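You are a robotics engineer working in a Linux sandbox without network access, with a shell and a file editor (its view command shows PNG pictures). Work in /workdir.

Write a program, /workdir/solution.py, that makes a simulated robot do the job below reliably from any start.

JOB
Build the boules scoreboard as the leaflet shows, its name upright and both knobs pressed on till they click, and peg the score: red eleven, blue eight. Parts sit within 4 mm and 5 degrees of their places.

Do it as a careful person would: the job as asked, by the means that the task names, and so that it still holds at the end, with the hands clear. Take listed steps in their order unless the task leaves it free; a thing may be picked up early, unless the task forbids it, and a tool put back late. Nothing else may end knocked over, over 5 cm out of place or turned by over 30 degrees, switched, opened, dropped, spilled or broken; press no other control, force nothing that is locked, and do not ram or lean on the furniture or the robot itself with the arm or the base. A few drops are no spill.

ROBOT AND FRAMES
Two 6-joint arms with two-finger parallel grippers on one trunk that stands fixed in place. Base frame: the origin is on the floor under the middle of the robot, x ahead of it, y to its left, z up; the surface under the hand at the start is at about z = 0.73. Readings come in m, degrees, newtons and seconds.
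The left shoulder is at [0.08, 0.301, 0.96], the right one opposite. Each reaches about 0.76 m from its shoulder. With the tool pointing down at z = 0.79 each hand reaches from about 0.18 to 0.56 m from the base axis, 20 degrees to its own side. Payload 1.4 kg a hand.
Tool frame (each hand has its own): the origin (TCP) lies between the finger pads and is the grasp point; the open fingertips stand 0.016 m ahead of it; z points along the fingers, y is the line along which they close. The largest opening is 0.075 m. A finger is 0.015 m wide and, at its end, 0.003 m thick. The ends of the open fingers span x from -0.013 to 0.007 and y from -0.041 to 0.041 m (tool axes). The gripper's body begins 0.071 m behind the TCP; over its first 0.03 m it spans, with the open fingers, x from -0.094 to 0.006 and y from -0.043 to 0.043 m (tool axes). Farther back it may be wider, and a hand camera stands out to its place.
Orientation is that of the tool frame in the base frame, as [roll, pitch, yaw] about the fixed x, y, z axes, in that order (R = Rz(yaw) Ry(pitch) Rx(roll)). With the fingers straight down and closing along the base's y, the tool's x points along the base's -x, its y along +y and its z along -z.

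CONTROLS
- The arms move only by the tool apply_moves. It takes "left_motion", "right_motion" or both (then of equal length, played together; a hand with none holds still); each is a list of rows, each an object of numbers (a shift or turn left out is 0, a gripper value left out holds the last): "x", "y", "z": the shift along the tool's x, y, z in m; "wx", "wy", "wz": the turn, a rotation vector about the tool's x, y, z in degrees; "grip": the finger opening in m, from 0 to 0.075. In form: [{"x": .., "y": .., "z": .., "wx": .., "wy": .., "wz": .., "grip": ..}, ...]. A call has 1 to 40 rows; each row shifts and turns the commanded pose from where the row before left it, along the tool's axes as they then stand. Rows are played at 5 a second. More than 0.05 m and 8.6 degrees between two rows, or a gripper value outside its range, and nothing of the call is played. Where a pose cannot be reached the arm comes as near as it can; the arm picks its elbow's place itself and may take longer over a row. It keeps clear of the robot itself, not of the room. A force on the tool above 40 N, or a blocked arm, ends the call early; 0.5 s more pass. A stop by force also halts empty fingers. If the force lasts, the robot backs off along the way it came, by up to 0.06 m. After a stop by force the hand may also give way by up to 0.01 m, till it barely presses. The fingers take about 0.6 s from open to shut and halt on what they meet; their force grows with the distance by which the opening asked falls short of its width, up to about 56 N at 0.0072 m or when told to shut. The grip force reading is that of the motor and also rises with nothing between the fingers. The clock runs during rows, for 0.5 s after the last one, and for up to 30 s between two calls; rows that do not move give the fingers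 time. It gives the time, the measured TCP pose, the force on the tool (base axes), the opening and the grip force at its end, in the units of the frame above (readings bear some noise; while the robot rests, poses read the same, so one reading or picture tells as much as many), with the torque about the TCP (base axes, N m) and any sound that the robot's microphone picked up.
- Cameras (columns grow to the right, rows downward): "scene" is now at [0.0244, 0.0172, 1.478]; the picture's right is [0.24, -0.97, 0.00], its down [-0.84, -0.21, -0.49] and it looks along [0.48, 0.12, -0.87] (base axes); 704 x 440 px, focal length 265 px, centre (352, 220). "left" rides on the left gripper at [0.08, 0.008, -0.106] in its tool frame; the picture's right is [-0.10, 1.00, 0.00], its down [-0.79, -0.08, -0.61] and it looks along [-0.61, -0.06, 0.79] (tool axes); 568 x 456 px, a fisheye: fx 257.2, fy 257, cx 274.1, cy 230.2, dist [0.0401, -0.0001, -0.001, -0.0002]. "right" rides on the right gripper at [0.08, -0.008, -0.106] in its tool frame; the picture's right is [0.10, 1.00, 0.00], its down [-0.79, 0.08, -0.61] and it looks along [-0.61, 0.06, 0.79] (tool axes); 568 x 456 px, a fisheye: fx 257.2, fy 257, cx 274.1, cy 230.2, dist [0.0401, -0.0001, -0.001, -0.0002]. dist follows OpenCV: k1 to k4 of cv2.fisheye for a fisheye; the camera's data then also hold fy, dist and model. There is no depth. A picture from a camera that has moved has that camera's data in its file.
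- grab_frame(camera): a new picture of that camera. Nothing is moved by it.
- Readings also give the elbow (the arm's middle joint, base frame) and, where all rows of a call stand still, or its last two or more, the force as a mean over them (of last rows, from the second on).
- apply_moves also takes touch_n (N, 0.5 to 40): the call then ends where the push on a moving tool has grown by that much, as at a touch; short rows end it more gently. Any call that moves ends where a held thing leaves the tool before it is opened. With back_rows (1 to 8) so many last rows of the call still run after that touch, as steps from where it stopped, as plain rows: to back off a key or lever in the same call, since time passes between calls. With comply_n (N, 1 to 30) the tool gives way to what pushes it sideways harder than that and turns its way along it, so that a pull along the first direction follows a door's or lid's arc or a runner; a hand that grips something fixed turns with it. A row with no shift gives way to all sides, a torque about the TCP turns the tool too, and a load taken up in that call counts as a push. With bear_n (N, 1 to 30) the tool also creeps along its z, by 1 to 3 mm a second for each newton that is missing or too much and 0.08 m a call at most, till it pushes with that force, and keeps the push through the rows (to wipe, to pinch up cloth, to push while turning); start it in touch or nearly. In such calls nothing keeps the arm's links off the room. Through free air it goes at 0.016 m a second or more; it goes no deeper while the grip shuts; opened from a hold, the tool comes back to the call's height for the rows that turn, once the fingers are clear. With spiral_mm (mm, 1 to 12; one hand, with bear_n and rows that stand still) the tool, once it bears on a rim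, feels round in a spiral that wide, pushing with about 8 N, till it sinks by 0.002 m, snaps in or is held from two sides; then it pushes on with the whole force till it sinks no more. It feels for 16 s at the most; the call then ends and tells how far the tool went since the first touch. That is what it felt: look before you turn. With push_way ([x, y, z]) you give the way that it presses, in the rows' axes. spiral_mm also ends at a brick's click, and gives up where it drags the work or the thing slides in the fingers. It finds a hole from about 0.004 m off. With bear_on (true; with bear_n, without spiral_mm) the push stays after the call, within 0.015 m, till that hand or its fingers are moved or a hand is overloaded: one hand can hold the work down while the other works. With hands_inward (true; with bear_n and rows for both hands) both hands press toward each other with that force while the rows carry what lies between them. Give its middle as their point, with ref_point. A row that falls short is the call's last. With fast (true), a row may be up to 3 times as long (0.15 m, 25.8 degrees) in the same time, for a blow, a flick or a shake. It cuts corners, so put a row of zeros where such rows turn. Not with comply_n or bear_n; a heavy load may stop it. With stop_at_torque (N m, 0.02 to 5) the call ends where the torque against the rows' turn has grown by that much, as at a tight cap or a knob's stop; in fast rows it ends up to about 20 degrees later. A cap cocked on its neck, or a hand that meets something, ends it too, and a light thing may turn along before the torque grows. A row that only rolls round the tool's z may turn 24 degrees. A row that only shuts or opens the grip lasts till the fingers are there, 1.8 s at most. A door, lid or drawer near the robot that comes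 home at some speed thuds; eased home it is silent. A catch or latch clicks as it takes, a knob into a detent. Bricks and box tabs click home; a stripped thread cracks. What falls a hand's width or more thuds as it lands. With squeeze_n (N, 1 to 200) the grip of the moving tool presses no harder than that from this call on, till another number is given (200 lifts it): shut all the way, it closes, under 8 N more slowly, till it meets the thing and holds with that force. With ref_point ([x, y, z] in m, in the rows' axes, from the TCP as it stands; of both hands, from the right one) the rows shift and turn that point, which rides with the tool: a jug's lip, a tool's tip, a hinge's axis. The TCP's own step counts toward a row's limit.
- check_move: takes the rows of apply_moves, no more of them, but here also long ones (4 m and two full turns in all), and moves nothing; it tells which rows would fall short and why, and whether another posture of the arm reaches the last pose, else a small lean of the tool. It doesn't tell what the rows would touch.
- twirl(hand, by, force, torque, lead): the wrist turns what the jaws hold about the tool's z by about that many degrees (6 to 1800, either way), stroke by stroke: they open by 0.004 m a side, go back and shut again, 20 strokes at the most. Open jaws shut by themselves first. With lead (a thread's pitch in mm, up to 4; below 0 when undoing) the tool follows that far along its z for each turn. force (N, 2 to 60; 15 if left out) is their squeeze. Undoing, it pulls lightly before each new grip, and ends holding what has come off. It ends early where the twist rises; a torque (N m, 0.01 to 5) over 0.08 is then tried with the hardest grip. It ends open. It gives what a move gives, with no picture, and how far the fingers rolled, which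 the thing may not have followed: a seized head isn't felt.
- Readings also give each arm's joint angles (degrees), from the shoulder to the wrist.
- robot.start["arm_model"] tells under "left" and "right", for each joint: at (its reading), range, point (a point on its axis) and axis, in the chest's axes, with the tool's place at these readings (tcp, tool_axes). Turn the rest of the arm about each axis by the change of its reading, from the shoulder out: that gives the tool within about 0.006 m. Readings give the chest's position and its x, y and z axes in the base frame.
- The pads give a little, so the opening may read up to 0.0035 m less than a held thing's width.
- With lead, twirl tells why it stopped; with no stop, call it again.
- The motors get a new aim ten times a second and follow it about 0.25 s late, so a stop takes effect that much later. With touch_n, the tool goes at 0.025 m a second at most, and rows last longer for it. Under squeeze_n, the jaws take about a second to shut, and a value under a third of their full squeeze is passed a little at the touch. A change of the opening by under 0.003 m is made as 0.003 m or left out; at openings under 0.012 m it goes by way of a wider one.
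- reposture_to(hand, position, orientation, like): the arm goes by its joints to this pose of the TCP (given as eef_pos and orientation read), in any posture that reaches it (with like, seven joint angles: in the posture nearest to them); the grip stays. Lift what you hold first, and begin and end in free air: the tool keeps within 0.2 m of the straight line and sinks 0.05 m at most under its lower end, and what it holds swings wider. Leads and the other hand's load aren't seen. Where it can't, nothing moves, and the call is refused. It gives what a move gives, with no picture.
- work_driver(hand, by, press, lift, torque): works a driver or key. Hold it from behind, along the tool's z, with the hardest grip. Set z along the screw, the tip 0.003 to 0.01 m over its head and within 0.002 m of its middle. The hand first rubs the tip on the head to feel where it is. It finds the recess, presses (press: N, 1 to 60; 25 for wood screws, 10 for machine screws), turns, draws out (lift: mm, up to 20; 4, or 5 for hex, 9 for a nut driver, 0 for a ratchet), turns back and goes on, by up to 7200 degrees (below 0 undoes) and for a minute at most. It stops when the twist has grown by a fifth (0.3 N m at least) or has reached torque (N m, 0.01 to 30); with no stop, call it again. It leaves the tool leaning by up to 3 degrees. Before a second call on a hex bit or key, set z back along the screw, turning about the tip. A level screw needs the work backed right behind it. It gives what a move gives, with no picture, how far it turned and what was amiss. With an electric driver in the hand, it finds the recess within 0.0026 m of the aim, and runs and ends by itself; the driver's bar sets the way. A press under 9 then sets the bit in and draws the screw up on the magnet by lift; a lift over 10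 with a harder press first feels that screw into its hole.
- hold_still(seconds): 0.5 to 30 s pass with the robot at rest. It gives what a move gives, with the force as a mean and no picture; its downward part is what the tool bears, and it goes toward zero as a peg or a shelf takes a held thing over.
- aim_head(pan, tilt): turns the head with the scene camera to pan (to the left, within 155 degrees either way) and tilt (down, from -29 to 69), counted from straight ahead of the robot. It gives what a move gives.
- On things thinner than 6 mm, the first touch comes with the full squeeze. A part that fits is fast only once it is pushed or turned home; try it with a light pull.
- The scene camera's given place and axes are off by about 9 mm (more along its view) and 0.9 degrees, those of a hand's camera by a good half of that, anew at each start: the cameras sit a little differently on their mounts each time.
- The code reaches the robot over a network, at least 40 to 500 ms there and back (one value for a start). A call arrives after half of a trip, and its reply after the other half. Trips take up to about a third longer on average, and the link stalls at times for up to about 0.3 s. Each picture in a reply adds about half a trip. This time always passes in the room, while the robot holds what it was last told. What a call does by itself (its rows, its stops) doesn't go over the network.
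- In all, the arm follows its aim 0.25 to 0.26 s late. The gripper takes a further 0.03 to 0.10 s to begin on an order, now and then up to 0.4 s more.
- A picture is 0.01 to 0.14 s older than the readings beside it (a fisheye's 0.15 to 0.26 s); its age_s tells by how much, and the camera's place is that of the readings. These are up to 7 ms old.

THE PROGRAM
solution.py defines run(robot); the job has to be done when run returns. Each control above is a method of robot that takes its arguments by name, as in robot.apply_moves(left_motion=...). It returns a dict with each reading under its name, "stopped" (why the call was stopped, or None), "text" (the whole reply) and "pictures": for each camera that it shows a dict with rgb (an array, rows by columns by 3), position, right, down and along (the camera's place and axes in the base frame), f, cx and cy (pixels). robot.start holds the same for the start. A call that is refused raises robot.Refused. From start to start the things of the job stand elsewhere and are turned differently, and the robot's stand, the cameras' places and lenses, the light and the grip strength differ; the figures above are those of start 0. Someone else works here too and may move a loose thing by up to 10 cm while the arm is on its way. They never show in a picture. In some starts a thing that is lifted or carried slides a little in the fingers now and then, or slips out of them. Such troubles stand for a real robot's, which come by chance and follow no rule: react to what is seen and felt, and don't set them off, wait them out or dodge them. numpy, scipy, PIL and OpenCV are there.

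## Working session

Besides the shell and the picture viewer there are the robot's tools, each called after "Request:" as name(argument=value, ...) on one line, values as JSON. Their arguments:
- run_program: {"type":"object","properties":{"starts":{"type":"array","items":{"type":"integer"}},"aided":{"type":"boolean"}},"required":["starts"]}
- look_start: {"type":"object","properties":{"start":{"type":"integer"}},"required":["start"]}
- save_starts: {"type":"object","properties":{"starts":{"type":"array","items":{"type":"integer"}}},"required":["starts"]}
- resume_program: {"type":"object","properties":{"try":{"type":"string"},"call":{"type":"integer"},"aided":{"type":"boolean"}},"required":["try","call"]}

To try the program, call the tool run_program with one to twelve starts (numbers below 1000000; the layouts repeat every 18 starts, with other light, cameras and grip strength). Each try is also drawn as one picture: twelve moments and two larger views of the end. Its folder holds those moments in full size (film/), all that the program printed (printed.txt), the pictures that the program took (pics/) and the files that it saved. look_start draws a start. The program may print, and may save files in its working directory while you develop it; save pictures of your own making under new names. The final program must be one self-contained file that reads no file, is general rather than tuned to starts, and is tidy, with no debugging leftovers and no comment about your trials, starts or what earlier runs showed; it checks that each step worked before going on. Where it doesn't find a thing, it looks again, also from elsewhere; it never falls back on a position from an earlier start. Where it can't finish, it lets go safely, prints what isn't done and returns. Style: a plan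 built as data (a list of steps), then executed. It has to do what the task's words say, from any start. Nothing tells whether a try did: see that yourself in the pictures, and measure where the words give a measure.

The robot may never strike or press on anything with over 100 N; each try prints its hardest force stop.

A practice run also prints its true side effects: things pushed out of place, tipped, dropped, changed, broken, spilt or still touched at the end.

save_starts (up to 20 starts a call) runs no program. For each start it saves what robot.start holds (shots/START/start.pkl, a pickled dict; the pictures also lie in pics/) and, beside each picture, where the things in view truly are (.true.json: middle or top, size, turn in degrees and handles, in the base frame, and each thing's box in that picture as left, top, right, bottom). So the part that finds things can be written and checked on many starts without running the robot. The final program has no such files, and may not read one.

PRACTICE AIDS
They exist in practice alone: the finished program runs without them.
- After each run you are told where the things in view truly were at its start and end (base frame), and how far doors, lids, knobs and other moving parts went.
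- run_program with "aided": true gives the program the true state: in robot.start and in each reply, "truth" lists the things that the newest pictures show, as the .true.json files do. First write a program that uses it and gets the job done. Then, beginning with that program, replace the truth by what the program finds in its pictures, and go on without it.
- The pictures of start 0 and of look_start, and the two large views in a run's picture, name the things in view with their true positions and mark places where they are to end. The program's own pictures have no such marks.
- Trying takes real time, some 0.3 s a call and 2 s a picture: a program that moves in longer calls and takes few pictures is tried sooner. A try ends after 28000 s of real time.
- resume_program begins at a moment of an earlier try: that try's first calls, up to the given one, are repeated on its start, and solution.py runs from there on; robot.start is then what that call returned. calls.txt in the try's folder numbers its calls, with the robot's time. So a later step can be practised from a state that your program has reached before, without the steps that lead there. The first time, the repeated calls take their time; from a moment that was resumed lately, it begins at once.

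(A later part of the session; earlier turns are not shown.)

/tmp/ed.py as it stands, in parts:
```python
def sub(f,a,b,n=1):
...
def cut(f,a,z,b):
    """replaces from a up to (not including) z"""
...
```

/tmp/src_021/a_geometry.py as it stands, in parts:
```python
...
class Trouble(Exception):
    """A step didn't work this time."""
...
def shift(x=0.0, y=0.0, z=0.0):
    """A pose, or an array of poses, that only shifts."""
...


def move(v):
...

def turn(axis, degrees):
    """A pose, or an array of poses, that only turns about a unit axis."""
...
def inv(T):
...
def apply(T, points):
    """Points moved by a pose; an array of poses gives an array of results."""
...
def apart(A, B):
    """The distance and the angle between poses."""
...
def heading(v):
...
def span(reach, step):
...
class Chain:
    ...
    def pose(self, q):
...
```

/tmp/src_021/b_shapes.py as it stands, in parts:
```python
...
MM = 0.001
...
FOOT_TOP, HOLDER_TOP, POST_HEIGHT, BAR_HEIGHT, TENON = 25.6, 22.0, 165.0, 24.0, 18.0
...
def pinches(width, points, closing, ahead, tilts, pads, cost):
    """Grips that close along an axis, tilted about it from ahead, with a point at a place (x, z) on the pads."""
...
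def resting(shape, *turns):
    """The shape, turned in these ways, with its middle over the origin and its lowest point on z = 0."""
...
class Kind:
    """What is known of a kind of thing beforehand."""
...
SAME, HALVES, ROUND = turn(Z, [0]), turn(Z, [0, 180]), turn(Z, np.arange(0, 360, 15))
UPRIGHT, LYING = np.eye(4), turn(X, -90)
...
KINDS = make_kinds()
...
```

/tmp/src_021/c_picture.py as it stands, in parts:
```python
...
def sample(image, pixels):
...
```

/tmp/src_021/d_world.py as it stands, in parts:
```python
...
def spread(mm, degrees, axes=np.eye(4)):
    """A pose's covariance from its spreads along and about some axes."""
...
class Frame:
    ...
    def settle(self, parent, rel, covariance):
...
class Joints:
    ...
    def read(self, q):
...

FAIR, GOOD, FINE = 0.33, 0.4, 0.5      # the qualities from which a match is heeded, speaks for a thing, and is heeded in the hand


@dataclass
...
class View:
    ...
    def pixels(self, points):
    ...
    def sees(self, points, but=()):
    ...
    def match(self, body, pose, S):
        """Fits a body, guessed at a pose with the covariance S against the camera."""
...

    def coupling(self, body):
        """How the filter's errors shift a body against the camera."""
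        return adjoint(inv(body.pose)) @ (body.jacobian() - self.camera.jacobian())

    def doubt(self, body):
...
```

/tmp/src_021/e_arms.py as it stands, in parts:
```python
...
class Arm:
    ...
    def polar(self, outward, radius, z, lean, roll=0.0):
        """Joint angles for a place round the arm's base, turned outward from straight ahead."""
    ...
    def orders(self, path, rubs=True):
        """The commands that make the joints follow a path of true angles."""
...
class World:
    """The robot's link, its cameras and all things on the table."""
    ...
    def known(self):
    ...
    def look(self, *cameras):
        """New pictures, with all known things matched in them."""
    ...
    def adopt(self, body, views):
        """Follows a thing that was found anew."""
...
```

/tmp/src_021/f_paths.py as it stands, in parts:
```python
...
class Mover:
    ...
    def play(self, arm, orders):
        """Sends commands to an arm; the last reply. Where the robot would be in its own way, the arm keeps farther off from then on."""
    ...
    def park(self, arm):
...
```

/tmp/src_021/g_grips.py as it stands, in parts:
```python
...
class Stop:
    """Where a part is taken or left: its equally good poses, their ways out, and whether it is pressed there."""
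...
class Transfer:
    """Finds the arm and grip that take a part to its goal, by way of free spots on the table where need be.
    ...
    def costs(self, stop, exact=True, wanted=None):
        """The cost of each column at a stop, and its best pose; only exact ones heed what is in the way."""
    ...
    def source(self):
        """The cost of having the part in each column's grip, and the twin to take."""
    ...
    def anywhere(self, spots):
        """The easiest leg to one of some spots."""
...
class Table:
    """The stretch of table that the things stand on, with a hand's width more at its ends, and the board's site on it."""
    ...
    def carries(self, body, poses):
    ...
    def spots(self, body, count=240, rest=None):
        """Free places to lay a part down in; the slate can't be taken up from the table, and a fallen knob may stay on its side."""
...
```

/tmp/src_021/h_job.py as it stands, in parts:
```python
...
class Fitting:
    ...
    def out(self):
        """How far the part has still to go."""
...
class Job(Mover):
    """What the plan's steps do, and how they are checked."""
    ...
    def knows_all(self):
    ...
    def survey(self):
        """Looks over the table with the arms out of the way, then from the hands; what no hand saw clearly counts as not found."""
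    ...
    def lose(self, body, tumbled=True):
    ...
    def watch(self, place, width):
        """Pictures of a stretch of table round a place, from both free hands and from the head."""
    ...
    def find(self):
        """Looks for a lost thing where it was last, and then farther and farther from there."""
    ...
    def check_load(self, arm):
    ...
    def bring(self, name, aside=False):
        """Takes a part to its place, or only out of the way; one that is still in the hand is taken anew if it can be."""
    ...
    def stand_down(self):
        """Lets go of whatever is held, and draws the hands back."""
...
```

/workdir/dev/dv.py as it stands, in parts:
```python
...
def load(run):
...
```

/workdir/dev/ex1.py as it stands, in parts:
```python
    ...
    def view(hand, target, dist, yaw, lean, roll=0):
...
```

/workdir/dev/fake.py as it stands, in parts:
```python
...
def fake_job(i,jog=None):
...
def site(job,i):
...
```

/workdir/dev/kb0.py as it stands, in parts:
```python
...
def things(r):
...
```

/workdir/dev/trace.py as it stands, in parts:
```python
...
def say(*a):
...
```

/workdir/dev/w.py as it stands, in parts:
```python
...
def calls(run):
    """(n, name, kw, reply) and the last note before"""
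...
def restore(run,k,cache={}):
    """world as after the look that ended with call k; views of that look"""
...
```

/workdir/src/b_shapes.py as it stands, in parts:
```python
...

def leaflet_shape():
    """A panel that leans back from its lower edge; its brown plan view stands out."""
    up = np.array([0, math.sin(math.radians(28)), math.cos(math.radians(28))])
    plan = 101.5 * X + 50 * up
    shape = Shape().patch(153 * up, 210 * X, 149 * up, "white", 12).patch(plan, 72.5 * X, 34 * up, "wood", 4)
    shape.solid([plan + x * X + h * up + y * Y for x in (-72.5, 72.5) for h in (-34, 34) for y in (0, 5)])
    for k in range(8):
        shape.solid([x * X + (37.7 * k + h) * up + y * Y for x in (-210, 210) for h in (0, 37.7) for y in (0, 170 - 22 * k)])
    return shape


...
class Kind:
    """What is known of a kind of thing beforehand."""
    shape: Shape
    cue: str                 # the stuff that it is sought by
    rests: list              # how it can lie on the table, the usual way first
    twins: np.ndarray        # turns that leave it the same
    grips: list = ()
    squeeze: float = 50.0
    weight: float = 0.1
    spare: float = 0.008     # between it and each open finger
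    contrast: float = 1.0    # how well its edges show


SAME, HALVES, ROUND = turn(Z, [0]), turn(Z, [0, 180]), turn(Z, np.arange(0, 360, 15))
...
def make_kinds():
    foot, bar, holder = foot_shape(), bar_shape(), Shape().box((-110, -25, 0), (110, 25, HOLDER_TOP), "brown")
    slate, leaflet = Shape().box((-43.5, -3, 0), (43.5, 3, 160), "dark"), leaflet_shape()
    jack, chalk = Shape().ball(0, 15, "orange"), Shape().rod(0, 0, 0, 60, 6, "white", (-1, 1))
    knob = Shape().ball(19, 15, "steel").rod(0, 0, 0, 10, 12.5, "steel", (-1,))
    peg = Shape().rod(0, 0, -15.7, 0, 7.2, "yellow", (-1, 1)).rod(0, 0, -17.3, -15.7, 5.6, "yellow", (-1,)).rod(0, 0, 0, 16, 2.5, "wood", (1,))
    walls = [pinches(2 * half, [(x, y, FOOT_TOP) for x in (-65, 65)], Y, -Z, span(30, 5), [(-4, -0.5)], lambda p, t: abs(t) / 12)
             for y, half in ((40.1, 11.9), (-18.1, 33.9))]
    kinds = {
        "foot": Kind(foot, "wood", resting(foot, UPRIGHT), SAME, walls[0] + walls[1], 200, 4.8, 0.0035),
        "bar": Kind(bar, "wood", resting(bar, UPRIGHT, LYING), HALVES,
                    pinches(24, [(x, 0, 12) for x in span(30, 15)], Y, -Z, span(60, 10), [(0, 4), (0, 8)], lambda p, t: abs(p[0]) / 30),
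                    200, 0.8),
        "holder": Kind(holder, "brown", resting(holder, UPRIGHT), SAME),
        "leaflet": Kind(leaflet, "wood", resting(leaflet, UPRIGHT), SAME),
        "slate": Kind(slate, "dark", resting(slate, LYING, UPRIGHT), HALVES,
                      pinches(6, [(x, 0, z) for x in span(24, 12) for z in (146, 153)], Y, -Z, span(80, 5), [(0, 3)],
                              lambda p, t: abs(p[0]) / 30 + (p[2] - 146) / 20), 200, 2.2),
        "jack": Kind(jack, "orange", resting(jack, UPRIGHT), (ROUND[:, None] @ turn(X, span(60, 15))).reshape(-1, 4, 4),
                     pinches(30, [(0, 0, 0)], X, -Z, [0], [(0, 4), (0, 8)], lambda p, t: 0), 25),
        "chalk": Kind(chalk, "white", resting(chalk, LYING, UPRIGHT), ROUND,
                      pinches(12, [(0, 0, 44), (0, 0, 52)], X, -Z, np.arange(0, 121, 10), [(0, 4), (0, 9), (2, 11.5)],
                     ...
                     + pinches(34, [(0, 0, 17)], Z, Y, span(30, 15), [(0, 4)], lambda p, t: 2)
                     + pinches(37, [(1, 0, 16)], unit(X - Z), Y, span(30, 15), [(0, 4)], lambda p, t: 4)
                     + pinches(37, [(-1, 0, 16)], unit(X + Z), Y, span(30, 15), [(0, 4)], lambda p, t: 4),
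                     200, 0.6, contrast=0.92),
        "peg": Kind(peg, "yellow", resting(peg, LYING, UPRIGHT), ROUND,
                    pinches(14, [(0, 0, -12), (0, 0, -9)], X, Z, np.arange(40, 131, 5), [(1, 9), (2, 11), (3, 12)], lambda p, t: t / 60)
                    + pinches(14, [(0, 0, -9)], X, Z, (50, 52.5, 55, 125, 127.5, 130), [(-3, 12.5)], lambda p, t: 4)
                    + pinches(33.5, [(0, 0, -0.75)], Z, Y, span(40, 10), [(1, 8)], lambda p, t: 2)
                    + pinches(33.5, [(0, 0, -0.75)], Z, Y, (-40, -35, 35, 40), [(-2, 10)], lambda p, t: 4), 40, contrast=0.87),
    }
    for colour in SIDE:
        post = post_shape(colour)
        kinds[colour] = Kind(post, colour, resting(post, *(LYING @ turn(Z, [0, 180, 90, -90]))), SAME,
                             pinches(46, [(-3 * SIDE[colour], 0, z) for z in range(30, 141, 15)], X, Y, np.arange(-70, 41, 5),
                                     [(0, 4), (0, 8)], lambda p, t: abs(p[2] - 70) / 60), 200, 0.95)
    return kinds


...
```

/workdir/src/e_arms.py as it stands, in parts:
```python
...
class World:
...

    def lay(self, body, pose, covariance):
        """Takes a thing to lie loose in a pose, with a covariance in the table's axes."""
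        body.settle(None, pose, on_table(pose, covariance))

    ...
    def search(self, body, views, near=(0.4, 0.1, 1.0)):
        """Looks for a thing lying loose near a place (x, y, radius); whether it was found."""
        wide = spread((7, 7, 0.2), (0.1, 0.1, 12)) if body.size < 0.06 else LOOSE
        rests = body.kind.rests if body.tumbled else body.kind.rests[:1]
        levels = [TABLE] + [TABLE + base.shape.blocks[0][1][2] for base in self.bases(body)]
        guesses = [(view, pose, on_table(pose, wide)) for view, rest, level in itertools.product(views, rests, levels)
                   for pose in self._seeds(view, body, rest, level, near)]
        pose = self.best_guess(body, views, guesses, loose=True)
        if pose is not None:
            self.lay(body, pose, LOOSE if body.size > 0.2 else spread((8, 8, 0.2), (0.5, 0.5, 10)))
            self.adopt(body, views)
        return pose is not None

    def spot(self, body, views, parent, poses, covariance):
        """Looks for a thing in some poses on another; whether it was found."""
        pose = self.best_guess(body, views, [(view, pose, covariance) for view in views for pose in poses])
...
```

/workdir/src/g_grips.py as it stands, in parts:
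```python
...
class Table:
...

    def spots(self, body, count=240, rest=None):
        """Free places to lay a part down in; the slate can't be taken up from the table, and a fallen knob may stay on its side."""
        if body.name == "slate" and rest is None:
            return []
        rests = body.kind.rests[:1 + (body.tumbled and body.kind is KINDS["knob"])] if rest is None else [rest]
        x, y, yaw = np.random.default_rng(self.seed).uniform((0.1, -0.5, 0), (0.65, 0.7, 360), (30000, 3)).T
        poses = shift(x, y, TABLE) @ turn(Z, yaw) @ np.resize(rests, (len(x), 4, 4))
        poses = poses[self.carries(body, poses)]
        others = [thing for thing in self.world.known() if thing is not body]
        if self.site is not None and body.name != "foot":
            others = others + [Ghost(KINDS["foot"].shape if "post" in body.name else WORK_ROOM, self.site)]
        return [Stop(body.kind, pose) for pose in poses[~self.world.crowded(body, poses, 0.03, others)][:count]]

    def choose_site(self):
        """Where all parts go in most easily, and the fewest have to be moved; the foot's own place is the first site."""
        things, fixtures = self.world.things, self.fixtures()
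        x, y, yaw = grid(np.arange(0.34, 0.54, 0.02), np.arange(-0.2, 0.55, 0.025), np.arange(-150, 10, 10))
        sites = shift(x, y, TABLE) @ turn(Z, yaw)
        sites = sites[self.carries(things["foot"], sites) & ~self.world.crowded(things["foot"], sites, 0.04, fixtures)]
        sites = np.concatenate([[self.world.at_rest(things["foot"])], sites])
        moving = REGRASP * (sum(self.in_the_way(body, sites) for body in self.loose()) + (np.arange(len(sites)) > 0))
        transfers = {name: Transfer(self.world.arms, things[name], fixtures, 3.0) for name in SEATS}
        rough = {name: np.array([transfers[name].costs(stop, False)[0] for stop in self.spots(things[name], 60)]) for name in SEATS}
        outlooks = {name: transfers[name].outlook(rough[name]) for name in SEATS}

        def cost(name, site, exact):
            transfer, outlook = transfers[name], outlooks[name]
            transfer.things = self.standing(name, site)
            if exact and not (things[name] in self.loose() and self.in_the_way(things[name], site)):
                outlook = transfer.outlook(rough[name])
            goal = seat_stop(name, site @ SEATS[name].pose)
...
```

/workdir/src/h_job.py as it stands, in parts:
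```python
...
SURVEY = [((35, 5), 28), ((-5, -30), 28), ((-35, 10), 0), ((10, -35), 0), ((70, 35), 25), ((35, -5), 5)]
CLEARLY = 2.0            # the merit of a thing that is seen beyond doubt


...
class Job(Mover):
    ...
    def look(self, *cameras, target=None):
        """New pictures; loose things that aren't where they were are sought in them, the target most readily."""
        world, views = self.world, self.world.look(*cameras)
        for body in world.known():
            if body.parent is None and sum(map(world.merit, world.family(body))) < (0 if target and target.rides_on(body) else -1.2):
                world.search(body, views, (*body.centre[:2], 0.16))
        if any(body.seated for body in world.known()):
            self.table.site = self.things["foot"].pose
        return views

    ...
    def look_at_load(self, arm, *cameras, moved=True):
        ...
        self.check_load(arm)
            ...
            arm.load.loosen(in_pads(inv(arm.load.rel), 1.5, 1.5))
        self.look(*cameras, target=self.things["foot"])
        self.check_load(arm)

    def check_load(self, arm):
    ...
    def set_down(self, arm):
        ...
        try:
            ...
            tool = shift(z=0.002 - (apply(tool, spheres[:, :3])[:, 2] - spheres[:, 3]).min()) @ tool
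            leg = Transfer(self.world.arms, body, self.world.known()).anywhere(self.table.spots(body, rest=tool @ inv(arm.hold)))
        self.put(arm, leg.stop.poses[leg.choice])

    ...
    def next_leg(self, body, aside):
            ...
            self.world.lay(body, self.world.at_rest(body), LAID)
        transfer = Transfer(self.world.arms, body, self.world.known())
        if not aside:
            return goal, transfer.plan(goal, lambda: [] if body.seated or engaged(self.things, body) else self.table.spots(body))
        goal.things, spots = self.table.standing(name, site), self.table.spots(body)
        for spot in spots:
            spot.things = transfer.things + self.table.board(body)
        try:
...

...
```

View /workdir/pics/a.png

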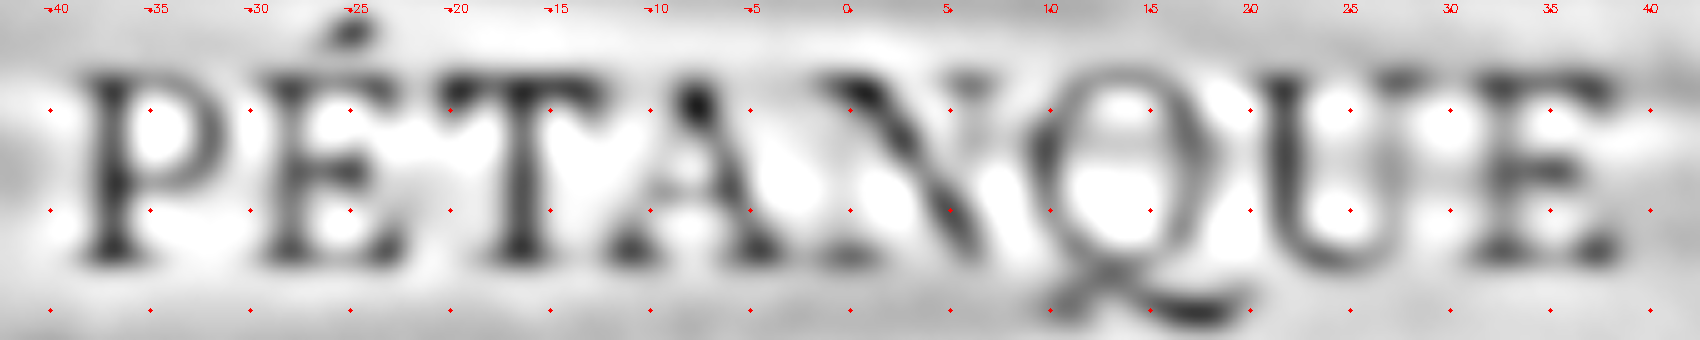

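```bash
cd /workdir/dev; sed -n 1,125p ../src/a_geometry.py | grep -n "^def \|^[A-Z]" ; cat > t.py <<'E'
from w import *
NAME = [[(-37, -4), (-37, 4), (-33, 4), (-32, 2), (-33, -0.5), (-37, -0.5)], [(-22.5, 4), (-28, 4), (-28, -4), (-22.5, -4)],
        [(-28, 0), (-24.5, 0)], [(-25.5, 6.5), (-24.5, 7.5)], [(-20, 4), (-13, 4)], [(-16.5, 4), (-16.5, -4)],
        [(-11, -4), (-7.5, 4), (-4.5, -4)], [(0, -4), (0, 4), (6, -4), (6, 4)],
        [(13.5, -5), (10.5, -3), (9.5, 0), (11, 3.5), (13.5, 4.5), (16.5, 3.5), (17.5, 0), (16.5, -3), (13.5, -5), (17.5, -7), (20, -6.5)],
        [(21.5, 4), (21.5, -2.5), (24.5, -4.5), (27, -2.5), (27, 4)], [(38, 4), (32.5, 4), (32.5, -4), (38, -4)], [(32.5, 0), (36, 0)]]
F=sum((pickle.load(open('/tmp/fa%d.pkl'%i,'rb')) for i in (1,2)),[])
F.sort(key=lambda f:-f[3]/f[4])
for b1,b2 in ((1.2,3),(1.5,4),(1.2,6),(2,4)):
    T=np.zeros((35,165),np.float32); cv2.polylines(T,[np.int32(np.array(s)*(2,-2)+(82,17)) for s in NAME],False,1.0); T=cv2.GaussianBlur(T,(0,0),b1); T=T-cv2.GaussianBlur(T,(0,0),b2)
    R=[]
    for f in F:
        g=np.log(f[5][2:-2:2,60:-60:2,0].clip(0)+12); g=cv2.GaussianBlur(g,(0,0),0.8); a=cv2.GaussianBlur(g,(0,0),b2)-g
        R.append([cv2.matchTemplate(a,t,cv2.TM_CCOEFF_NORMED).max() for t in (T,T[::-1,::-1].copy())])
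    R=np.array(R); d=R[:,0]-R[:,1]
    print(b1,b2,[ '%.2f/%.2f/%.2f'%(np.median(R[i:i+20,0]),np.median(d[i:i+20]),d[i:i+20].min()) for i in range(0,len(F),20)])
print(['%.1f'%(F[i][3]/F[i][4]) for i in range(0,len(F),20)])
E
python t.py
```

```text
3:Every part has a small model. One filter fits the models' edges to the pictures of all three
19:SCORE = {"red": 11, "blue": 8}
20:TABLE = 0.73
21:HANDS = ("left", "right")
22:X, Y, Z = np.eye(3)
39:def norm(v, **options):
43:def unit(v):
48:def shift(x=0.0, y=0.0, z=0.0):
56:def move(v):
60:def turn(axis, degrees):
68:def twist(v):
75:def untwist(T):
79:def frame(axes, origin=(0, 0, 0)):
85:def inv(T):
92:def apply(T, points):
99:def between(A, B, shares):
105:def apart(A, B):
111:def angle(u, v):
115:def heading(v):
119:def wrap(degrees):
123:def grid(*values):
1.2 3 ['0.61/0.40/0.26', '0.53/0.36/0.07', '0.54/0.37/0.10', '0.53/0.34/0.12', '0.47/0.34/0.00', '0.40/0.26/-0.00', '0.13/0.07/0.01', '0.18/0.11/-0.03', '0.12/0.03/-0.05']
1.5 4 ['0.63/0.43/0.27', '0.58/0.40/0.13', '0.57/0.40/0.11', '0.58/0.40/0.16', '0.52/0.37/-0.00', '0.46/0.30/-0.02', '0.16/0.07/0.00', '0.22/0.12/-0.05', '0.16/0.03/-0.04']
1.2 6 ['0.61/0.42/0.26', '0.53/0.38/0.15', '0.54/0.40/0.10', '0.55/0.39/0.11', '0.50/0.35/-0.02', '0.45/0.29/-0.03', '0.16/0.04/-0.02', '0.24/0.12/-0.07', '0.19/0.05/-0.04']
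2 4 ['0.64/0.43/0.26', '0.60/0.42/0.17', '0.59/0.41/0.11', '0.60/0.41/0.18', '0.55/0.39/-0.01', '0.50/0.34/-0.03', '0.19/0.07/-0.01', '0.25/0.13/-0.07', '0.18/0.04/-0.04']
['5.2', '3.5', '2.9', '2.4', '2.0', '1.8', '1.3', '1.0', '0.7']
```

```bash
cd /workdir; cat /tmp/ed.py; sed -n 30,74p src/d_world.py; cat > /tmp/e1.py <<'E'
exec(open('/tmp/ed.py').read())
sub('b','''def leaflet_shape():''','''NAME = [[(-37, -4), (-37, 4), (-33, 4), (-32, 2), (-33, -0.5), (-37, -0.5)], [(-22.5, 4), (-28, 4), (-28, -4), (-22.5, -4)],
        [(-28, 0), (-24.5, 0)], [(-25.5, 6.5), (-24.5, 7.5)], [(-20, 4), (-13, 4)], [(-16.5, 4), (-16.5, -4)],
        [(-11, -4), (-7.5, 4), (-4.5, -4)], [(0, -4), (0, 4), (6, -4), (6, 4)],
        [(13.5, -5), (10.5, -3), (9.5, 0), (11, 3.5), (13.5, 4.5), (16.5, 3.5), (17.5, 0), (16.5, -3), (13.5, -5), (17.5, -7), (20, -6.5)],
        [(21.5, 4), (21.5, -2.5), (24.5, -4.5), (27, -2.5), (27, 4)], [(38, 4), (32.5, 4), (32.5, -4), (38, -4)], [(32.5, 0), (36, 0)]]


def strokes(image, blur):
    """What stands out as thin lines in an image."""
    image = cv2.GaussianBlur(image, (0, 0), blur)
    return image - cv2.GaussianBlur(image, (0, 0), 4)


def lettering():
    """The name in the middle of both faces of the bar, two pixels to a millimetre."""
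    lines = [np.int32(np.array(line) * (2, -2) + (82, 17)) for line in NAME]
    return strokes(cv2.polylines(np.zeros((35, 165), np.float32), lines, False, 1.0), 2)


def leaflet_shape():''')
sub('b','''    contrast: float = 1.0    # how well its edges show
''','''    contrast: float = 1.0    # how well its edges show
    lookalikes: list = ()    # turns that don't leave it the same, but nearly all of its outline
''')
sub('b','''        "bar": Kind(bar, "wood", resting(bar, UPRIGHT, LYING), HALVES,
                    pinches(24, [(x, 0, 12) for x in span(30, 15)], Y, -Z, span(60, 10), [(0, 4), (0, 8)], lambda p, t: abs(p[0]) / 30),
                    200, 0.8),
''','''        "bar": Kind(bar, "wood", resting(bar, *rolls), HALVES,
                    pinches(24, [(x, 0, 12) for x in span(30, 15)], Y, -Z, span(60, 10), [(0, 4), (0, 8)], lambda p, t: abs(p[0]) / 30)
                    + [grip for closing, ahead in ((Z, Y), (Y, Z))
                       for grip in pinches(24, [(0, 0, 12)], closing, ahead, span(40, 10), [(0, 15)], lambda p, t: abs(t) / 30)],
                    200, 0.8, lookalikes=move(bar.middle) @ rolls[1:] @ move(-bar.middle)),
''')
sub('b','''    kinds = {
''','''    rolls = turn(X, [0, 90, 180, 270])
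    kinds = {
''')
sub('b','''[(-2, 10)], lambda p, t: 4), 40, contrast=0.87),''','''[(-2, 10)], lambda p, t: 4),
                    40, contrast=0.87, lookalikes=[shift(z=-0.0165) @ turn(X, 180)]),''')
sub('d','''    def coupling(self, body):''','''    def speaks_for(self, body, pose):
        """The merit of one of the poses in which a thing looks much the same; for the bar, by how well its name reads."""
        if body.kind is not KINDS["bar"]:
            fit = self.match(body, pose, self.doubt(body) + spread(1, 1))
            return fit.merit if fit and fit.length > 25 else 0.0
        side = -np.sign(apply(inv(pose), self.camera.pose[:3, 3])[1])
        x, z = np.meshgrid(span(45, 0.5), BAR_HEIGHT / 2 - span(11, 0.5))
        face = apply(pose, np.dstack([side * x, np.full(x.shape, -12 * side), z]) * MM)
        if self.sees(face[::4, ::4].reshape(-1, 3), [body]).mean() < 0.7:
            return 0.0
        ink = -strokes(sample(self.picture.tone, self.pixels(face))[..., 0], 0.8)
        return 20 * max(cv2.matchTemplate(ink, lettering(), cv2.TM_CCOEFF_NORMED).max() - 0.25, 0)

    def coupling(self, body):''')
sub('e','''    def lay(self, body, pose, covariance):''','''    def turns_out_otherwise(self, body, views):
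        """Whether a peg's pin or the bar's name shows it to lie another way round than was thought, which is then put right."""
        turns = [np.eye(4), *body.kind.lookalikes]
        merits = [sum(view.speaks_for(body, body.pose @ T) for view in views) for T in turns] if turns[1:] else [0]
        if max(merits) < merits[0] + CLEARLY:
            return False
        body.settle(body.parent, body.rel @ turns[np.argmax(merits)], spread(1.5, 1.5))
        return True

    def lay(self, body, pose, covariance):''')
sub('e','''            self.adopt(body, views)
        return pose is not None

    def spot(''','''            self.adopt(body, views)
            self.turns_out_otherwise(body, views)
        return pose is not None

    def spot(''')
sub('h','''CLEARLY = 2.0            # the merit of a thing that is seen beyond doubt
''','')
sub('d','''and is heeded in the hand
''','''and is heeded in the hand
CLEARLY = 2.0                          # the merit of a thing that is seen beyond doubt
''')
sub('h','''        if any(body.seated for body in world.known()):''','''        if target and target.parent is None:
            world.turns_out_otherwise(target, views)
        if any(body.seated for body in world.known()):''')
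sub('h','''        self.look(*cameras, target=self.things["foot"])
        self.check_load(arm)
''','''        views = self.look(*cameras, target=self.things["foot"])
        self.check_load(arm)
        if moved and self.world.turns_out_otherwise(arm.load, views):
            raise Trouble("the " + arm.load.name + " is the wrong way round")
''')
sub('h','''        transfer = Transfer(self.world.arms, body, self.world.known())
        if not aside:''','''        transfer = Transfer(self.world.arms, body, self.world.known())
        if name == "name bar" and body.pose[2, 2] < 0.7:
            # A bar that doesn't stand upright is set down on an edge, so that it tips onto its next face.
            roll = 33 if body.pose[2, 2] > -0.7 else 123
            return goal, transfer.anywhere(self.table.spots(body, shift(z=0.004) @ resting(body.shape, *turn(X, [roll, -roll]))))
        if not aside:''')
sub('h','self.table.spots(body, rest=tool @ inv(arm.hold))','self.table.spots(body, [tool @ inv(arm.hold)])')
sub('g','''    def spots(self, body, count=240, rest=None):
        """Free places to lay a part down in; the slate can't be taken up from the table, and a fallen knob may stay on its side."""
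        if body.name == "slate" and rest is None:
            return []
        rests = body.kind.rests[:1 + (body.tumbled and body.kind is KINDS["knob"])] if rest is None else [rest]
''','''    def spots(self, body, rests=None):
        """Other free places to lay a part down in; the slate can't be taken up from the table, and a fallen knob may stay on its side."""
        if body.name == "slate" and rests is None:
            return []
        rests = body.kind.rests[:1 + (body.tumbled and body.kind is KINDS["knob"])] if rests is None else rests
''')
sub('g','''        poses = poses[self.carries(body, poses)]
''','''        distance, degrees = apart(poses, body.pose)
        poses = poses[self.carries(body, poses) & ((distance > 0.045) | (degrees > 12))]
''')
sub('g','0.03, others)][:count]]','0.03, others)][:300]]')
sub('g','self.spots(things[name], 60)','self.spots(things[name])')
E
python /tmp/e1.py; grep -n "def span" -A3 src/a_geometry.py; grep -n "def apart" -A5 src/a_geometry.py
```

```text
def sub(f,a,b,n=1):
    f='/workdir/src/'+[g for g in __import__('os').listdir('/workdir/src') if g.startswith(f+'_')][0]
    s=open(f).read(); assert s.count(a)>=1,(f,a); assert n!=1 or s.count(a)==1,('many',a); open(f,'w').write(s.replace(a,b))
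def cut(f,a,z,b):
    """replaces from a up to (not including) z"""
    f='/workdir/src/'+[g for g in __import__('os').listdir('/workdir/src') if g.startswith(f+'_')][0]
    s=open(f).read(); assert s.count(a)==1,(f,a,s.count(a)); i=s.index(a); j=s.index(z,i+1) if z else len(s); open(f,'w').write(s[:i]+b+s[j:])

    def fade(self, index, keep, noise):
        self.P[index] *= keep
        self.P[:, index] *= keep
        self.P[index, index] += noise

    def update(self, G, H, b):
        """Takes in the information H and b about G times the errors."""
        PG = self.P @ G.T
        gain = PG @ np.linalg.inv(np.eye(len(H)) + H @ G @ PG)
        self.P -= gain @ H @ PG.T
        self.P = (self.P + self.P.T) / 2
        for member in self.members:
            member.correct(gain[member.index] @ b)


class Frame:
    """A pose that rides on its parent, known only so well."""

    def __init__(self, kalman, parent=None, rel=np.eye(4), covariance=np.zeros((6, 6))):
        self.kalman, self.parent, self.rel = kalman, parent, rel
        self.index = kalman.enrol(self, covariance)

    @property
    def pose(self):
        return self.parent.pose @ self.rel if self.parent else self.rel

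    def jacobian(self):
        J = self.parent.jacobian() if self.parent else np.zeros((6, len(self.kalman.P)))
        J[:, self.index] = adjoint(self.pose)
        return J

    def correct(self, error):
        self.rel = self.rel @ twist(error)

    def settle(self, parent, rel, covariance):
        self.parent, self.rel = parent, rel
        self.kalman.fade(self.index, 0.0, covariance)

    def loosen(self, covariance):
        self.kalman.fade(self.index, 1.0, covariance)


class Joints:
    """Where an arm truly is, given its readings: a shifted base, and joints with offsets, sag, play and drift."""
128:def span(reach, step):
129-    n = int(reach / step + 0.5)
130-    return np.arange(-n, n + 1) * step
131-
105:def apart(A, B):
106-    """The distance and the angle between poses."""
107-    trace = (A[..., :3, :3] * B[..., :3, :3]).sum((-1, -2))
108-    return norm(A[..., :3, 3] - B[..., :3, 3], axis=-1), np.degrees(np.arccos(np.clip((trace - 1) / 2, -1, 1)))
109-
110-
```

```bash
cd /workdir/dev; cat > flip.py <<'E'
from w import *
for run in sys.argv[1:]:
    st,C,N=calls(run); out=[]; t=0
    ks=[k for k in N if N[k][0]=='look']
    for k in ks:
        w,V=restore(run,k); b=w.things['name bar']
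        if not b.known or 'start94' in run and k>470: continue
        t0=time.time(); m=[sum(v.speaks_for(b,b.pose@T) for v in V) for T in [np.eye(4),*b.kind.lookalikes]]; t+=time.time()-t0
        out.append((k,m))
    print(run,len(out),'%.3fs'%(t/len(out)),'legible',sum(m[0]>2 for k,m in out),' '.join('%d:%s'%(k,np.round(m,1)) for k,m in out if max(m[1:])>m[0]+0.3),flush=True)
E
(python flip.py 021_start94 021_start98 021_start82 021_start85 021_start87  > /tmp/f1.txt &) ; python flip.py 021_start99 021_start88 021_start96 021_start116 019_start73 019_start74; sleep 5; cat /tmp/f1.txt
cat > t.py <<'E'
from fake import *
def one(a):
    i,roll=a
    job=fake_job(i); w=job.world; b=w.things['name bar']; b.rel=b.rel@b.kind.lookalikes[roll]; t0=time.time()
    for a in w.arms:
        job.play(a,a.orders(np.linspace(a.q,a.polar(-a.chain.side*heading(a.tool.pose[:3,3]-a.chain.base),0.2,0.99,10),20))); job.park(a)
    job.surveyed=True; job.table=Table(w); site(job,i); n=0
    try:
        while b.pose[2,2]<0.7: job.bring('name bar',aside=True); n+=1
    except Trouble as e: return i,roll,'FAIL',e,job.log
    return i,roll,n,job.log,'%.0fs'%(time.time()-t0)
from multiprocessing import Pool
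for o in Pool(2).imap(one,[(i,i%3) for i in range(18)]): print(o,flush=True)
E
python t.py
```

```text
021_start99 95 0.033s legible 20 
021_start88 82 0.031s legible 18 
021_start96 122 0.026s legible 17 
021_start116 96 0.030s legible 13 
019_start73 88 0.024s legible 15 
019_start74 90 0.030s legible 20 
021_start94 47 0.025s legible 4 
021_start98 112 0.033s legible 29 
021_start82 91 0.027s legible 29 
021_start85 92 0.032s legible 35 
021_start87 129 0.029s legible 17 
(0, 0, 1, ['nba:l'], '2s')
(1, 1, 'FAIL', NoGrip('no grip moves the name bar'), ['nba:l'])
(2, 2, 1, ['nba:r'], '2s')
(3, 0, 1, ['nba:l'], '1s')
(4, 1, 2, ['nba:l', 'nba:r'], '4s')
(5, 2, 1, ['nba:l'], '1s')
(6, 0, 1, ['nba:l'], '2s')
(7, 1, 2, ['nba:l', 'nba:l'], '3s')
(8, 2, 1, ['nba:l'], '2s')
(9, 0, 1, ['nba:l'], '1s')
(10, 1, 2, ['nba:l', 'nba:r'], '3s')
(11, 2, 1, ['nba:l'], '2s')
(12, 0, 1, ['nba:l'], '3s')
(13, 1, 'FAIL', NoGrip('no grip moves the name bar'), ['nba:l'])
(14, 2, 1, ['nba:l'], '2s')
(15, 0, 1, ['nba:l'], '3s')
(16, 1, 'FAIL', NoGrip('no grip moves the name bar'), ['nba:l'])
(17, 2, 1, ['nba:l'], '2s')
```

```bash
cd /workdir/dev; python - <<'E'
exec(open('/tmp/ed.py').read())
sub('b','closing, ahead, span(40, 10), [(0, 15)]','closing, ahead, span(60, 10), [(0, 15)]')
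E
sed -i 's/return i,roll,.FAIL.,e,job.log/return i,roll,"FAIL",e,job.log,b.centre,heading(b.pose[:3,0]),job.table.can_take(b,w.known()),[a.load for a in w.arms]/; s/\[(i,i%3) for i in range(18)\]/[(i,1) for i in range(18)]/' t.py; python t.py
```

```text
(0, 1, 2, ['nba:l', 'nba:r'], '4s')
(1, 1, 'FAIL', NoGrip('no grip moves the name bar'), ['nba:l'], array([0.6405, 0.4983, 0.742 ]), np.float64(-49.522144831569456), np.False_, [None, None])
(2, 1, 'FAIL', NoGrip('no grip moves the name bar'), ['nba:l'], array([0.6405, 0.4983, 0.742 ]), np.float64(130.47785617796401), np.False_, [None, None])
(3, 1, 'FAIL', NoGrip('no grip moves the name bar'), ['nba:l'], array([0.6453, 0.4051, 0.742 ]), np.float64(114.28320522128733), np.False_, [None, None])
(4, 1, 2, ['nba:l', 'nba:r'], '4s')
(5, 1, 2, ['nba:l', 'nba:l'], '3s')
(6, 1, 2, ['nba:l', 'nba:l'], '4s')
(7, 1, 2, ['nba:l', 'nba:l'], '3s')
(8, 1, 2, ['nba:l', 'nba:l'], '4s')
(9, 1, 2, ['nba:l', 'nba:r'], '3s')
(10, 1, 2, ['nba:l', 'nba:r'], '3s')
(11, 1, 'FAIL', NoGrip('no grip moves the name bar'), ['nba:l'], array([0.5886, 0.4948, 0.742 ]), np.float64(105.06644103407123), np.False_, [None, None])
(12, 1, 2, ['nba:l', 'nba:l'], '4s')
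(13, 1, 'FAIL', NoGrip('no grip moves the name bar'), ['nba:l'], array([0.6194, 0.4843, 0.742 ]), np.float64(103.10138834365375), np.False_, [None, None])
(14, 1, 'FAIL', NoGrip('no grip moves the name bar'), ['nba:l'], array([0.6436, 0.6025, 0.742 ]), np.float64(108.62713695358285), np.False_, [None, None])
(15, 1, 'FAIL', NoGrip('no grip moves the name bar'), ['nba:l'], array([ 0.6117, -0.0911,  0.742 ]), np.float64(62.46415899496933), np.True_, [None, None])
(16, 1, 'FAIL', NoGrip('no grip moves the name bar'), ['nba:l'], array([0.618 , 0.4817, 0.742 ]), np.float64(-48.69991639317224), np.False_, [None, None])
(17, 1, 2, ['nba:l', 'nba:l'], '3s')
```

```bash
cd /workdir/dev; python - <<'E'
exec(open('/tmp/ed.py').read())
cut('h','''            # A bar that doesn't stand upright''','''        if not aside:''','''            return goal, transfer.anywhere(self.table.tipping_spots(transfer))
''')
sub('g','''    def choose_site(self):''','''    def tipping_spots(self, transfer):
        """Where the bar, let go on an edge, tips onto the next face toward standing upright, and is easily taken again."""
        bar = transfer.body
        spots = self.spots(bar, [bar.kind.rests[int(bar.pose[2, 2] < -0.7)]])
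        tilt = move(bar.shape.middle) @ turn(X, 33) @ move(-bar.shape.middle)
        return [Stop(bar.kind, shift(z=0.0085) @ spot.poses[0] @ tilt) for spot in spots if transfer.costs(spot, False)[0].min() < 1.5]

    def choose_site(self):''')
E
python t.py | cut -c1-150
```

```text
(0, 1, 2, ['nba:l', 'nba:l'], '7s')
(1, 1, 'FAIL', NoGrip('no grip moves the name bar'), ['nba:l'], array([0.6001, 0.5238, 0.742 ]), np.float64(157.4845988207615), np.True_, [None, None]
(2, 1, 'FAIL', NoGrip('no grip moves the name bar'), ['nba:l'], array([0.6278, 0.513 , 0.742 ]), np.float64(158.55794610757218), np.True_, [None, None
(3, 1, 2, ['nba:l', 'nba:l'], '3s')
(4, 1, 2, ['nba:l', 'nba:r'], '6s')
(5, 1, 2, ['nba:l', 'nba:l'], '3s')
(6, 1, 2, ['nba:l', 'nba:l'], '7s')
(7, 1, 2, ['nba:l', 'nba:l'], '3s')
(8, 1, 2, ['nba:l', 'nba:l'], '6s')
(9, 1, 2, ['nba:l', 'nba:r'], '5s')
(10, 1, 2, ['nba:r', 'nba:r'], '5s')
(11, 1, 2, ['nba:l', 'nba:l'], '4s')
(12, 1, 2, ['nba:l', 'nba:l'], '6s')
(13, 1, 'FAIL', NoGrip('no grip moves the name bar'), ['nba:l'], array([0.6047, 0.5226, 0.742 ]), np.float64(-36.19437172939607), np.True_, [None, Non
(14, 1, 2, ['nba:l', 'nba:l'], '7s')
(15, 1, 'FAIL', NoGrip('no grip moves the name bar'), ['nba:l'], array([ 0.6466, -0.073 ,  0.742 ]), np.float64(-139.6811563836176), np.False_, [None,
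(16, 1, 2, ['nba:l', 'nba:l'], '5s')
(17, 1, 2, ['nba:l', 'nba:l'], '5s')
```

```bash
cd /workdir/dev; python - <<'E'
exec(open('/tmp/ed.py').read())
sub('g','''        return [Stop(bar.kind, shift(z=0.0085) @ spot.poses[0] @ tilt) for spot in spots if transfer.costs(spot, False)[0].min() < 1.5]
''','''        handy = sorted(spots, key=lambda spot: (transfer.costs(spot, False)[0] + transfer.fixed).min())[:100]
        return [Stop(bar.kind, shift(z=0.0085) @ spot.poses[0] @ tilt) for spot in handy]
''')
E
python t.py | cut -c1-150 | grep -c FAIL;  sed -i 's/\[(i,1) for i in range(18)\]/[(i,2*(i%2)) for i in range(18)]/' t.py; python t.py | cut -c1-150 | grep -c FAIL; grep -n "^ *37[0-9]\|^ *42[0-9]\|^ *43[0-9]" ../runs/021_start94/calls.txt | head -5 | cut -c1-150; cat build.sh
```

```text
4
0
370:370 665.7 s check_move
371:371 666.6 s apply_moves
372:372 666.7 s check_move
373:373 667.6 s apply_moves
374:374 668.7 s apply_moves
#!/bin/bash
cd /workdir
if [ -n "$1" ]; then cat src/[a-z]_*.py dev/trace.py dev/$1.py > solution.py; else cat src/[a-z]_*.py > solution.py; fi
python -c "import solution" && rm -rf __pycache__
```

```bash
cd /workdir/dev; cat > t2.py <<'E'
from fake import *
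for i in (1,2,13,15):
    job=fake_job(i); w=job.world; b=w.things['name bar']; b.rel=b.rel@b.kind.lookalikes[1]
    for a in w.arms:
        job.play(a,a.orders(np.linspace(a.q,a.polar(-a.chain.side*heading(a.tool.pose[:3,3]-a.chain.base),0.2,0.99,10),20))); job.park(a)
    job.surveyed=True; job.table=Table(w); site(job,i)
    try:
        while b.pose[2,2]<0.7: job.bring('name bar',aside=True)
    except Trouble as e:
        t=Transfer(w.arms,b,w.known()); s=t.source()[0]; S=job.table.tipping_spots(t)
        print(i,job.log,b.centre,heading(b.pose[:3,0]),len(S),[(t.columns[c][0].hand,t.columns[c][1].pose[:3,2].round(2),t.columns[c][1].pose[2,1].round(),s[c].round(1)) for c in np.nonzero(np.isfinite(s))[0]])
        R=np.array([t.costs(x,False)[0] for x in S]); print([(t.columns[c][0].hand[0],t.columns[c][1].pose[0,2].round(2),t.columns[c][1].pose[2,1].round(),int(np.isfinite(R[:,c]).sum())) for c in np.nonzero(np.isfinite(R).any(0))[0] if abs(t.columns[c][1].pose[2,1])>0.5].__repr__().replace('np.float64',''))
E
python t2.py
```

```text
2 ['nba:l'] [0.6405 0.4983 0.742 ] 130.47785617800974 88 []
[('l', (0.5), (1.0), 16), ('l', (0.5), (-1.0), 5), ('l', (0.34), (1.0), 17), ('l', (0.34), (-1.0), 3), ('l', (0.17), (1.0), 17), ('l', (0.17), (-1.0), 2), ('l', (0.0), (1.0), 17), ('l', (0.0), (-1.0), 1), ('l', (-0.17), (1.0), 19), ('l', (-0.17), (-1.0), 1), ('l', (-0.34), (1.0), 14), ('l', (-0.34), (-1.0), 1), ('l', (-0.5), (1.0), 11), ('l', (-0.5), (-1.0), 6), ('r', (0.5), (1.0), 11), ('r', (0.5), (-1.0), 3), ('r', (0.34), (1.0), 4), ('r', (0.34), (-1.0), 6), ('r', (0.17), (1.0), 3), ('r', (0.17), (-1.0), 8), ('r', (0.0), (-1.0), 13), ('r', (-0.17), (-1.0), 23), ('r', (-0.34), (1.0), 1), ('r', (-0.34), (-1.0), 26), ('r', (-0.5), (1.0), 4), ('r', (-0.5), (-1.0), 26)]
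```

```bash
cd /workdir/dev; python - <<'E'
exec(open('/tmp/ed.py').read())
sub('g','''sorted(spots, key=lambda spot: (transfer.costs(spot, False)[0] + transfer.fixed).min())[:100]''','''[spot for spot in spots if (transfer.costs(spot, False)[0] + transfer.fixed).min() < 2]''')
E
sed -i 's/\[(i,2\*(i%2)) for i in range(18)\]/[(i,1) for i in range(18)]/' t.py; python t.py | cut -c1-150 | grep FAIL; cat trace.py | head -120; cat x1.py; ls *.py | tr '\n' ' '
```

```text
(15, 1, 'FAIL', NoGrip('no grip moves the name bar'), ['nba:l'], array([ 0.6466, -0.073 ,  0.742 ]), np.float64(-139.6811563836176), np.False_, [None,


# ---- development only
import pickle, time, traceback, sys
np.set_printoptions(precision=2, suppress=True, linewidth=200)

class Logged:
    def __init__(self, robot):
        self._r, self._f = robot, open('log.pkl', 'wb')
        self.start, self.Refused, self.n, self.pics, self.clock, self.truth = robot.start, robot.Refused, 0, 0, 0.0, {}
        pickle.dump(('start', {}, robot.start), self._f)
    def note(self, *a):
        pickle.dump(('note', a, None), self._f); self._f.flush()
    def __getattr__(self, name):
        def call(**kw):
            self.n += 1
            try:
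                r = getattr(self._r, name)(**kw)
            except self.Refused as e:
                pickle.dump((name, kw, {'refused': str(e)}), self._f); say('REFUSED', e)
                raise
            s = dict(r); self.clock = r.get('clock', self.clock)
            s['pictures'] = {c: dict(p, rgb=cv2.imencode('.png', np.asarray(p['rgb']))[1]) for c, p in r.get('pictures', {}).items()}
            if name != 'grab_frame': s.pop('truth', None)
            else:
                th = r.get('truth') or []
                self.truth[kw['camera']] = th['things'] if isinstance(th, dict) else th
            pickle.dump((name, kw, s), self._f); self._f.flush()
            odd = [k + ': ' + str(v) for k, v in r.items() if 'joints allow' not in k and 'every row' not in k and 'so far' not in k and not k.startswith(('left_', 'right_', 'chest', 'head')) and k not in ('text', 'pictures', 'truth', 'clock', 'stopped')]
            if name != 'grab_frame' and (odd or r['stopped']): say('REPLY', r['stopped'], odd)
            return r
        return call

LOG, DEPTH, TRACE, T0 = None, 0, None, time.time()
def say(*a):
    global TRACE
    TRACE = TRACE or open('trace.txt', 'w')
    print('%4d %4.0f %4.0f' % (LOG.n, LOG.clock, time.time() - T0), ' ' * DEPTH, *a, file=TRACE, flush=True)

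def brief(a):
    if isinstance(a, Body): return a.name
    if isinstance(a, Arm): return a.hand
    if isinstance(a, Leg): return '%s grip %s z%s' % (a.arm.hand, (a.grip.pose[:3, 3] * 1e3).round(), a.grip.pose[:3, 2].round(2))
    if isinstance(a, Fitting): return '%s short %.0f strength %.0f' % (a.body.name, a.short * 1e3, a.arm.strength(a.arm.angles(a.aim(0.0))))
    if isinstance(a, (str, float, int, bool)): return str(a)
    return ''

def traced(cls, name, after=None):
    f = getattr(cls, name)
    def g(self, *a, **k):
        global DEPTH
        if after is None: say(name, *[brief(x) for x in a], *['%s=%s' % (n, brief(v)) for n, v in k.items()])
        DEPTH += 1; n0 = LOG.n
        try:
            r = f(self, *a, **k)
        except Trouble as e:
            say('!', name, repr(e)); raise
        finally:
            DEPTH -= 1
        if after: after(self, r, LOG.n - n0, *a, **k)
        return r
    setattr(cls, name, g)

def snapshot(w):
    return dict(things={n: (b.pose, b.known, getattr(b.parent, 'name', None) if isinstance(b.parent, Body) else 'hand' if b.parent else None) for n, b in w.things.items()},
                cameras={n: c.pose for n, c in w.cameras.items()}, tools={a.hand: a.tool.pose for a in w.arms}, q={a.hand: a.q for a in w.arms})

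def off_seat(job, body):
    if body.name not in SEATS or body.name == 'foot' or not job.table: return ''
    S = seat_pose(job.things, body.name); F = job.things['foot'].pose[:3, :3]
    if norm(S[:3, 3] - body.pose[:3, 3]) > 0.22: return ''
    P = min((body.pose @ t for t in body.kind.twins), key=lambda P: apart(P, S)[1])
    return '%s off %s rot %s' % (body.name, F.T @ (P[:3, 3] - S[:3, 3]) * 1e3, np.degrees(F.T @ untwist(P @ inv(S))[3:]))

def after_look(job, views, n, *cams, target=None):
    w = job.world; LOG.note('look', cams, snapshot(w))
    short = lambda n: n[0] + n.split()[-1][:3] if ' ' in n else n[:4]
    say('look', ','.join(cams), ' '.join('%s %s' % (short(b.name), '/'.join('%.0f' % (100 * f.quality) + ('!' if f.surprise > 20 else '') for f in b.fits)) for b in w.known() if b.fits),
        *[off_seat(job, b) for b in w.known() if (b.parent and not isinstance(b.parent, Body)) or (b.seated and b.name not in job.placed)])

def after_settle(job, r, n, arm, pose, tolerance, way, point=(0, 0, 0)):
    say('settle', n, 'miss', ((apply(arm.tool.pose, point) - apply(pose, point)) * 1e3).round(1), 'deg %.2f' % apart(pose, arm.tool.pose)[1], 'trim', arm.trim.round(1))

FIT = None
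def state(job, arm):
    f = FIT
    if f is None or f.arm is not arm or arm.load is not f.body: return ''
    R = f.home[:3, :3]; A = f.aim(0.0)
    return 'tip %s rot %s' % ((R.T @ (apply(arm.tool.pose, f.tip) - apply(A, f.tip)) * 1e3).round(1), np.degrees(R.T @ untwist(arm.tool.pose @ inv(A))[3:]).round(1))

def after_glide(job, r, n, arm, pose, pace=0.25):
    say('glide miss', ((arm.tool.pose[:3, 3] - pose[:3, 3]) * 1e3).round(1), 'deg %.1f' % apart(pose, arm.tool.pose)[1], state(job, arm))

def after_stir(job, r, n, arm, pose, point, way, force, radius, sway=0):
    say('stir %.1fN r%.0f' % (force, radius * 1e3), state(job, arm))

def after_relax(job, r, n, arm, force=None):
    say('relax', state(job, arm))

def after_play(job, r, n, arm, *a, **k):
    if sys._getframe(2).f_code.co_name == 'press': say('push', state(job, arm), 'F', r[arm.hand + '_force'], 'lead', (arm.order - arm.joints.q).round(1))

_fit = Fitting.__init__
def _fit2(self, *a, **k):
    global FIT
    _fit(self, *a, **k); FIT = self
Fitting.__init__ = _fit2

def after_fingers(job, r, n, arm, gap, **k):
    say('fingers %.1f -> %.1f force %.0f' % (gap * 1e3, arm.gap * 1e3, r[arm.hand + '_gripper_force']))

def after_search(w, r, n, body, *a, **k):
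    say('search', body.name, r, body.centre[:2] * 1e3 if r else '')

def world_state(w):
    M = w.kalman.members
    return dict(P=w.kalman.P.copy(), whites={n: w.whites.get(c) for n, c in w.cameras.items()}, loads=[(a.load and a.load.name, a.burden, a.grip) for a in w.arms], gaps=[a.gap for a in w.arms],
                members=[(m.values, m.way, m.q) if isinstance(m, Joints) else (M.index(m.parent) if m.parent else None, m.rel, getattr(m, 'known', None)) for m in M])
EVENTS, LOOKING = [], False
def log_states():

def experiment(robot):
    real_run(robot)
an2.py ba.py c.py cam.py dv.py dv2.py ex1.py ex2.py exlib.py faces.py fake.py fall.py fing.py flip.py fo.py fr.py hb.py hb2.py hb3.py hb4.py hs.py inh.py k.py k1.py k2.py k3.py kb.py kb0.py kin.py lib.py logwrap.py mk.py mklay.py mont.py nm.py off.py pg.py q.py s.py selfmap.py shape.py site_t.py sites.py slides.py slips.py sm.py sm2.py src_t.py survey.py t.py t1.py t10.py t11.py t12.py t13.py t2.py t3.py t4.py t5.py t6.py t7.py t8.py t9.py trace.py tt.py u1.py u10.py u11.py u12.py u13.py u14.py u15.py u2.py u3.py u4.py u5.py u6.py u7.py u8.py u9.py v.py w.py w0.py x1.py x2.py x3.py 
```

```bash
cd /workdir/dev; sed -n 120,200p trace.py; cat > x4.py <<'E'

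def experiment(robot):
    job = Job(World(robot)); w = job.world; bar = w.things['name bar']
    job.survey()
    while not job.knows_all(): job.find()
    job.table = Table(w); job.table.site = w.things['foot'].pose
    check = World.turns_out_otherwise
    for rolls in (1, 2):
        World.turns_out_otherwise = lambda *a: False
        U = np.eye(4)
        for k in range(rolls):
            # pretend, so that it is rolled the wrong way
            bar.rel = bar.rel @ bar.kind.lookalikes[0]
            if k: 
                pass
            try: job.bring('name bar', aside=True)
            except Trouble as e: say('TROUBLE', e)
        World.turns_out_otherwise = check
        job.lose(bar); say('NOW RECOVER')
        for k in range(6):
            try:
                if not bar.known: job.find()
                say('UP', bar.pose[2, 2])
                if bar.pose[2, 2] > 0.7: break
                job.bring('name bar', aside=True)
            except Trouble as e: say('TROUBLE', e)
        views = job.watch(bar.centre, 0.08)
        say('READS', [[round(v.speaks_for(bar, bar.pose @ T), 1) for v in views] for T in [np.eye(4), *bar.kind.lookalikes]])
    job.stand_down()
E
./build.sh x4
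```

```text
def log_states():
    settle, look = Frame.settle, Job.look
    def settle2(self, parent, rel, covariance):
        if isinstance(self, Body) and not LOOKING and self.name != 'jaws':
            M = self.kalman.members; EVENTS.append((LOG.n, self.name, M.index(parent) if parent else None, rel, covariance))
        settle(self, parent, rel, covariance)
    def look2(job, *cams, **k):
        global LOOKING
        LOG.note('state', cams, dict(world_state(job.world), events=list(EVENTS), site=job.table and job.table.site, placed=set(job.placed), tumbled=[b.name for b in job.things.values() if b.tumbled])); EVENTS.clear(); LOOKING = True
        try: return look(job, *cams, **k)
        finally: LOOKING = False
    Frame.settle, Job.look = settle2, look2
def install():
    log_states()
    for n in ('survey', 'take', 'put', 'insert', 'enter', 'bring', 'release', 'observe', 'clear_site', 'find', 'withdraw', 'press', 'set_down', 'verify', 'inspect', 'lose', 'stand_down', 'place'):
        if hasattr(Job, n): traced(Job, n)
    traced(Job, 'look', after_look); traced(Job, 'settle', after_settle); traced(Job, 'glide', after_glide); traced(Job, 'fingers', after_fingers)
    traced(Job, 'stir', after_stir); traced(Job, 'relax', after_relax); traced(Job, 'play', after_play)
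    traced(World, 'search', after_search); traced(World, 'spot', lambda w, r, n, body, *a: say('spot', body.name, r))
    for s in PLAN: s.action = getattr(Job, s.action.__name__)
    traced(Table, 'choose_site', lambda t, r, n: say('site', t.site[:2, 3], heading(t.site[:3, 0])))

real_run = run
def run(robot):
    global LOG
    LOG = Logged(robot); install()
    try:
        experiment(LOG)
    except Exception:
        say(traceback.format_exc()); print(traceback.format_exc()[-300:])
```

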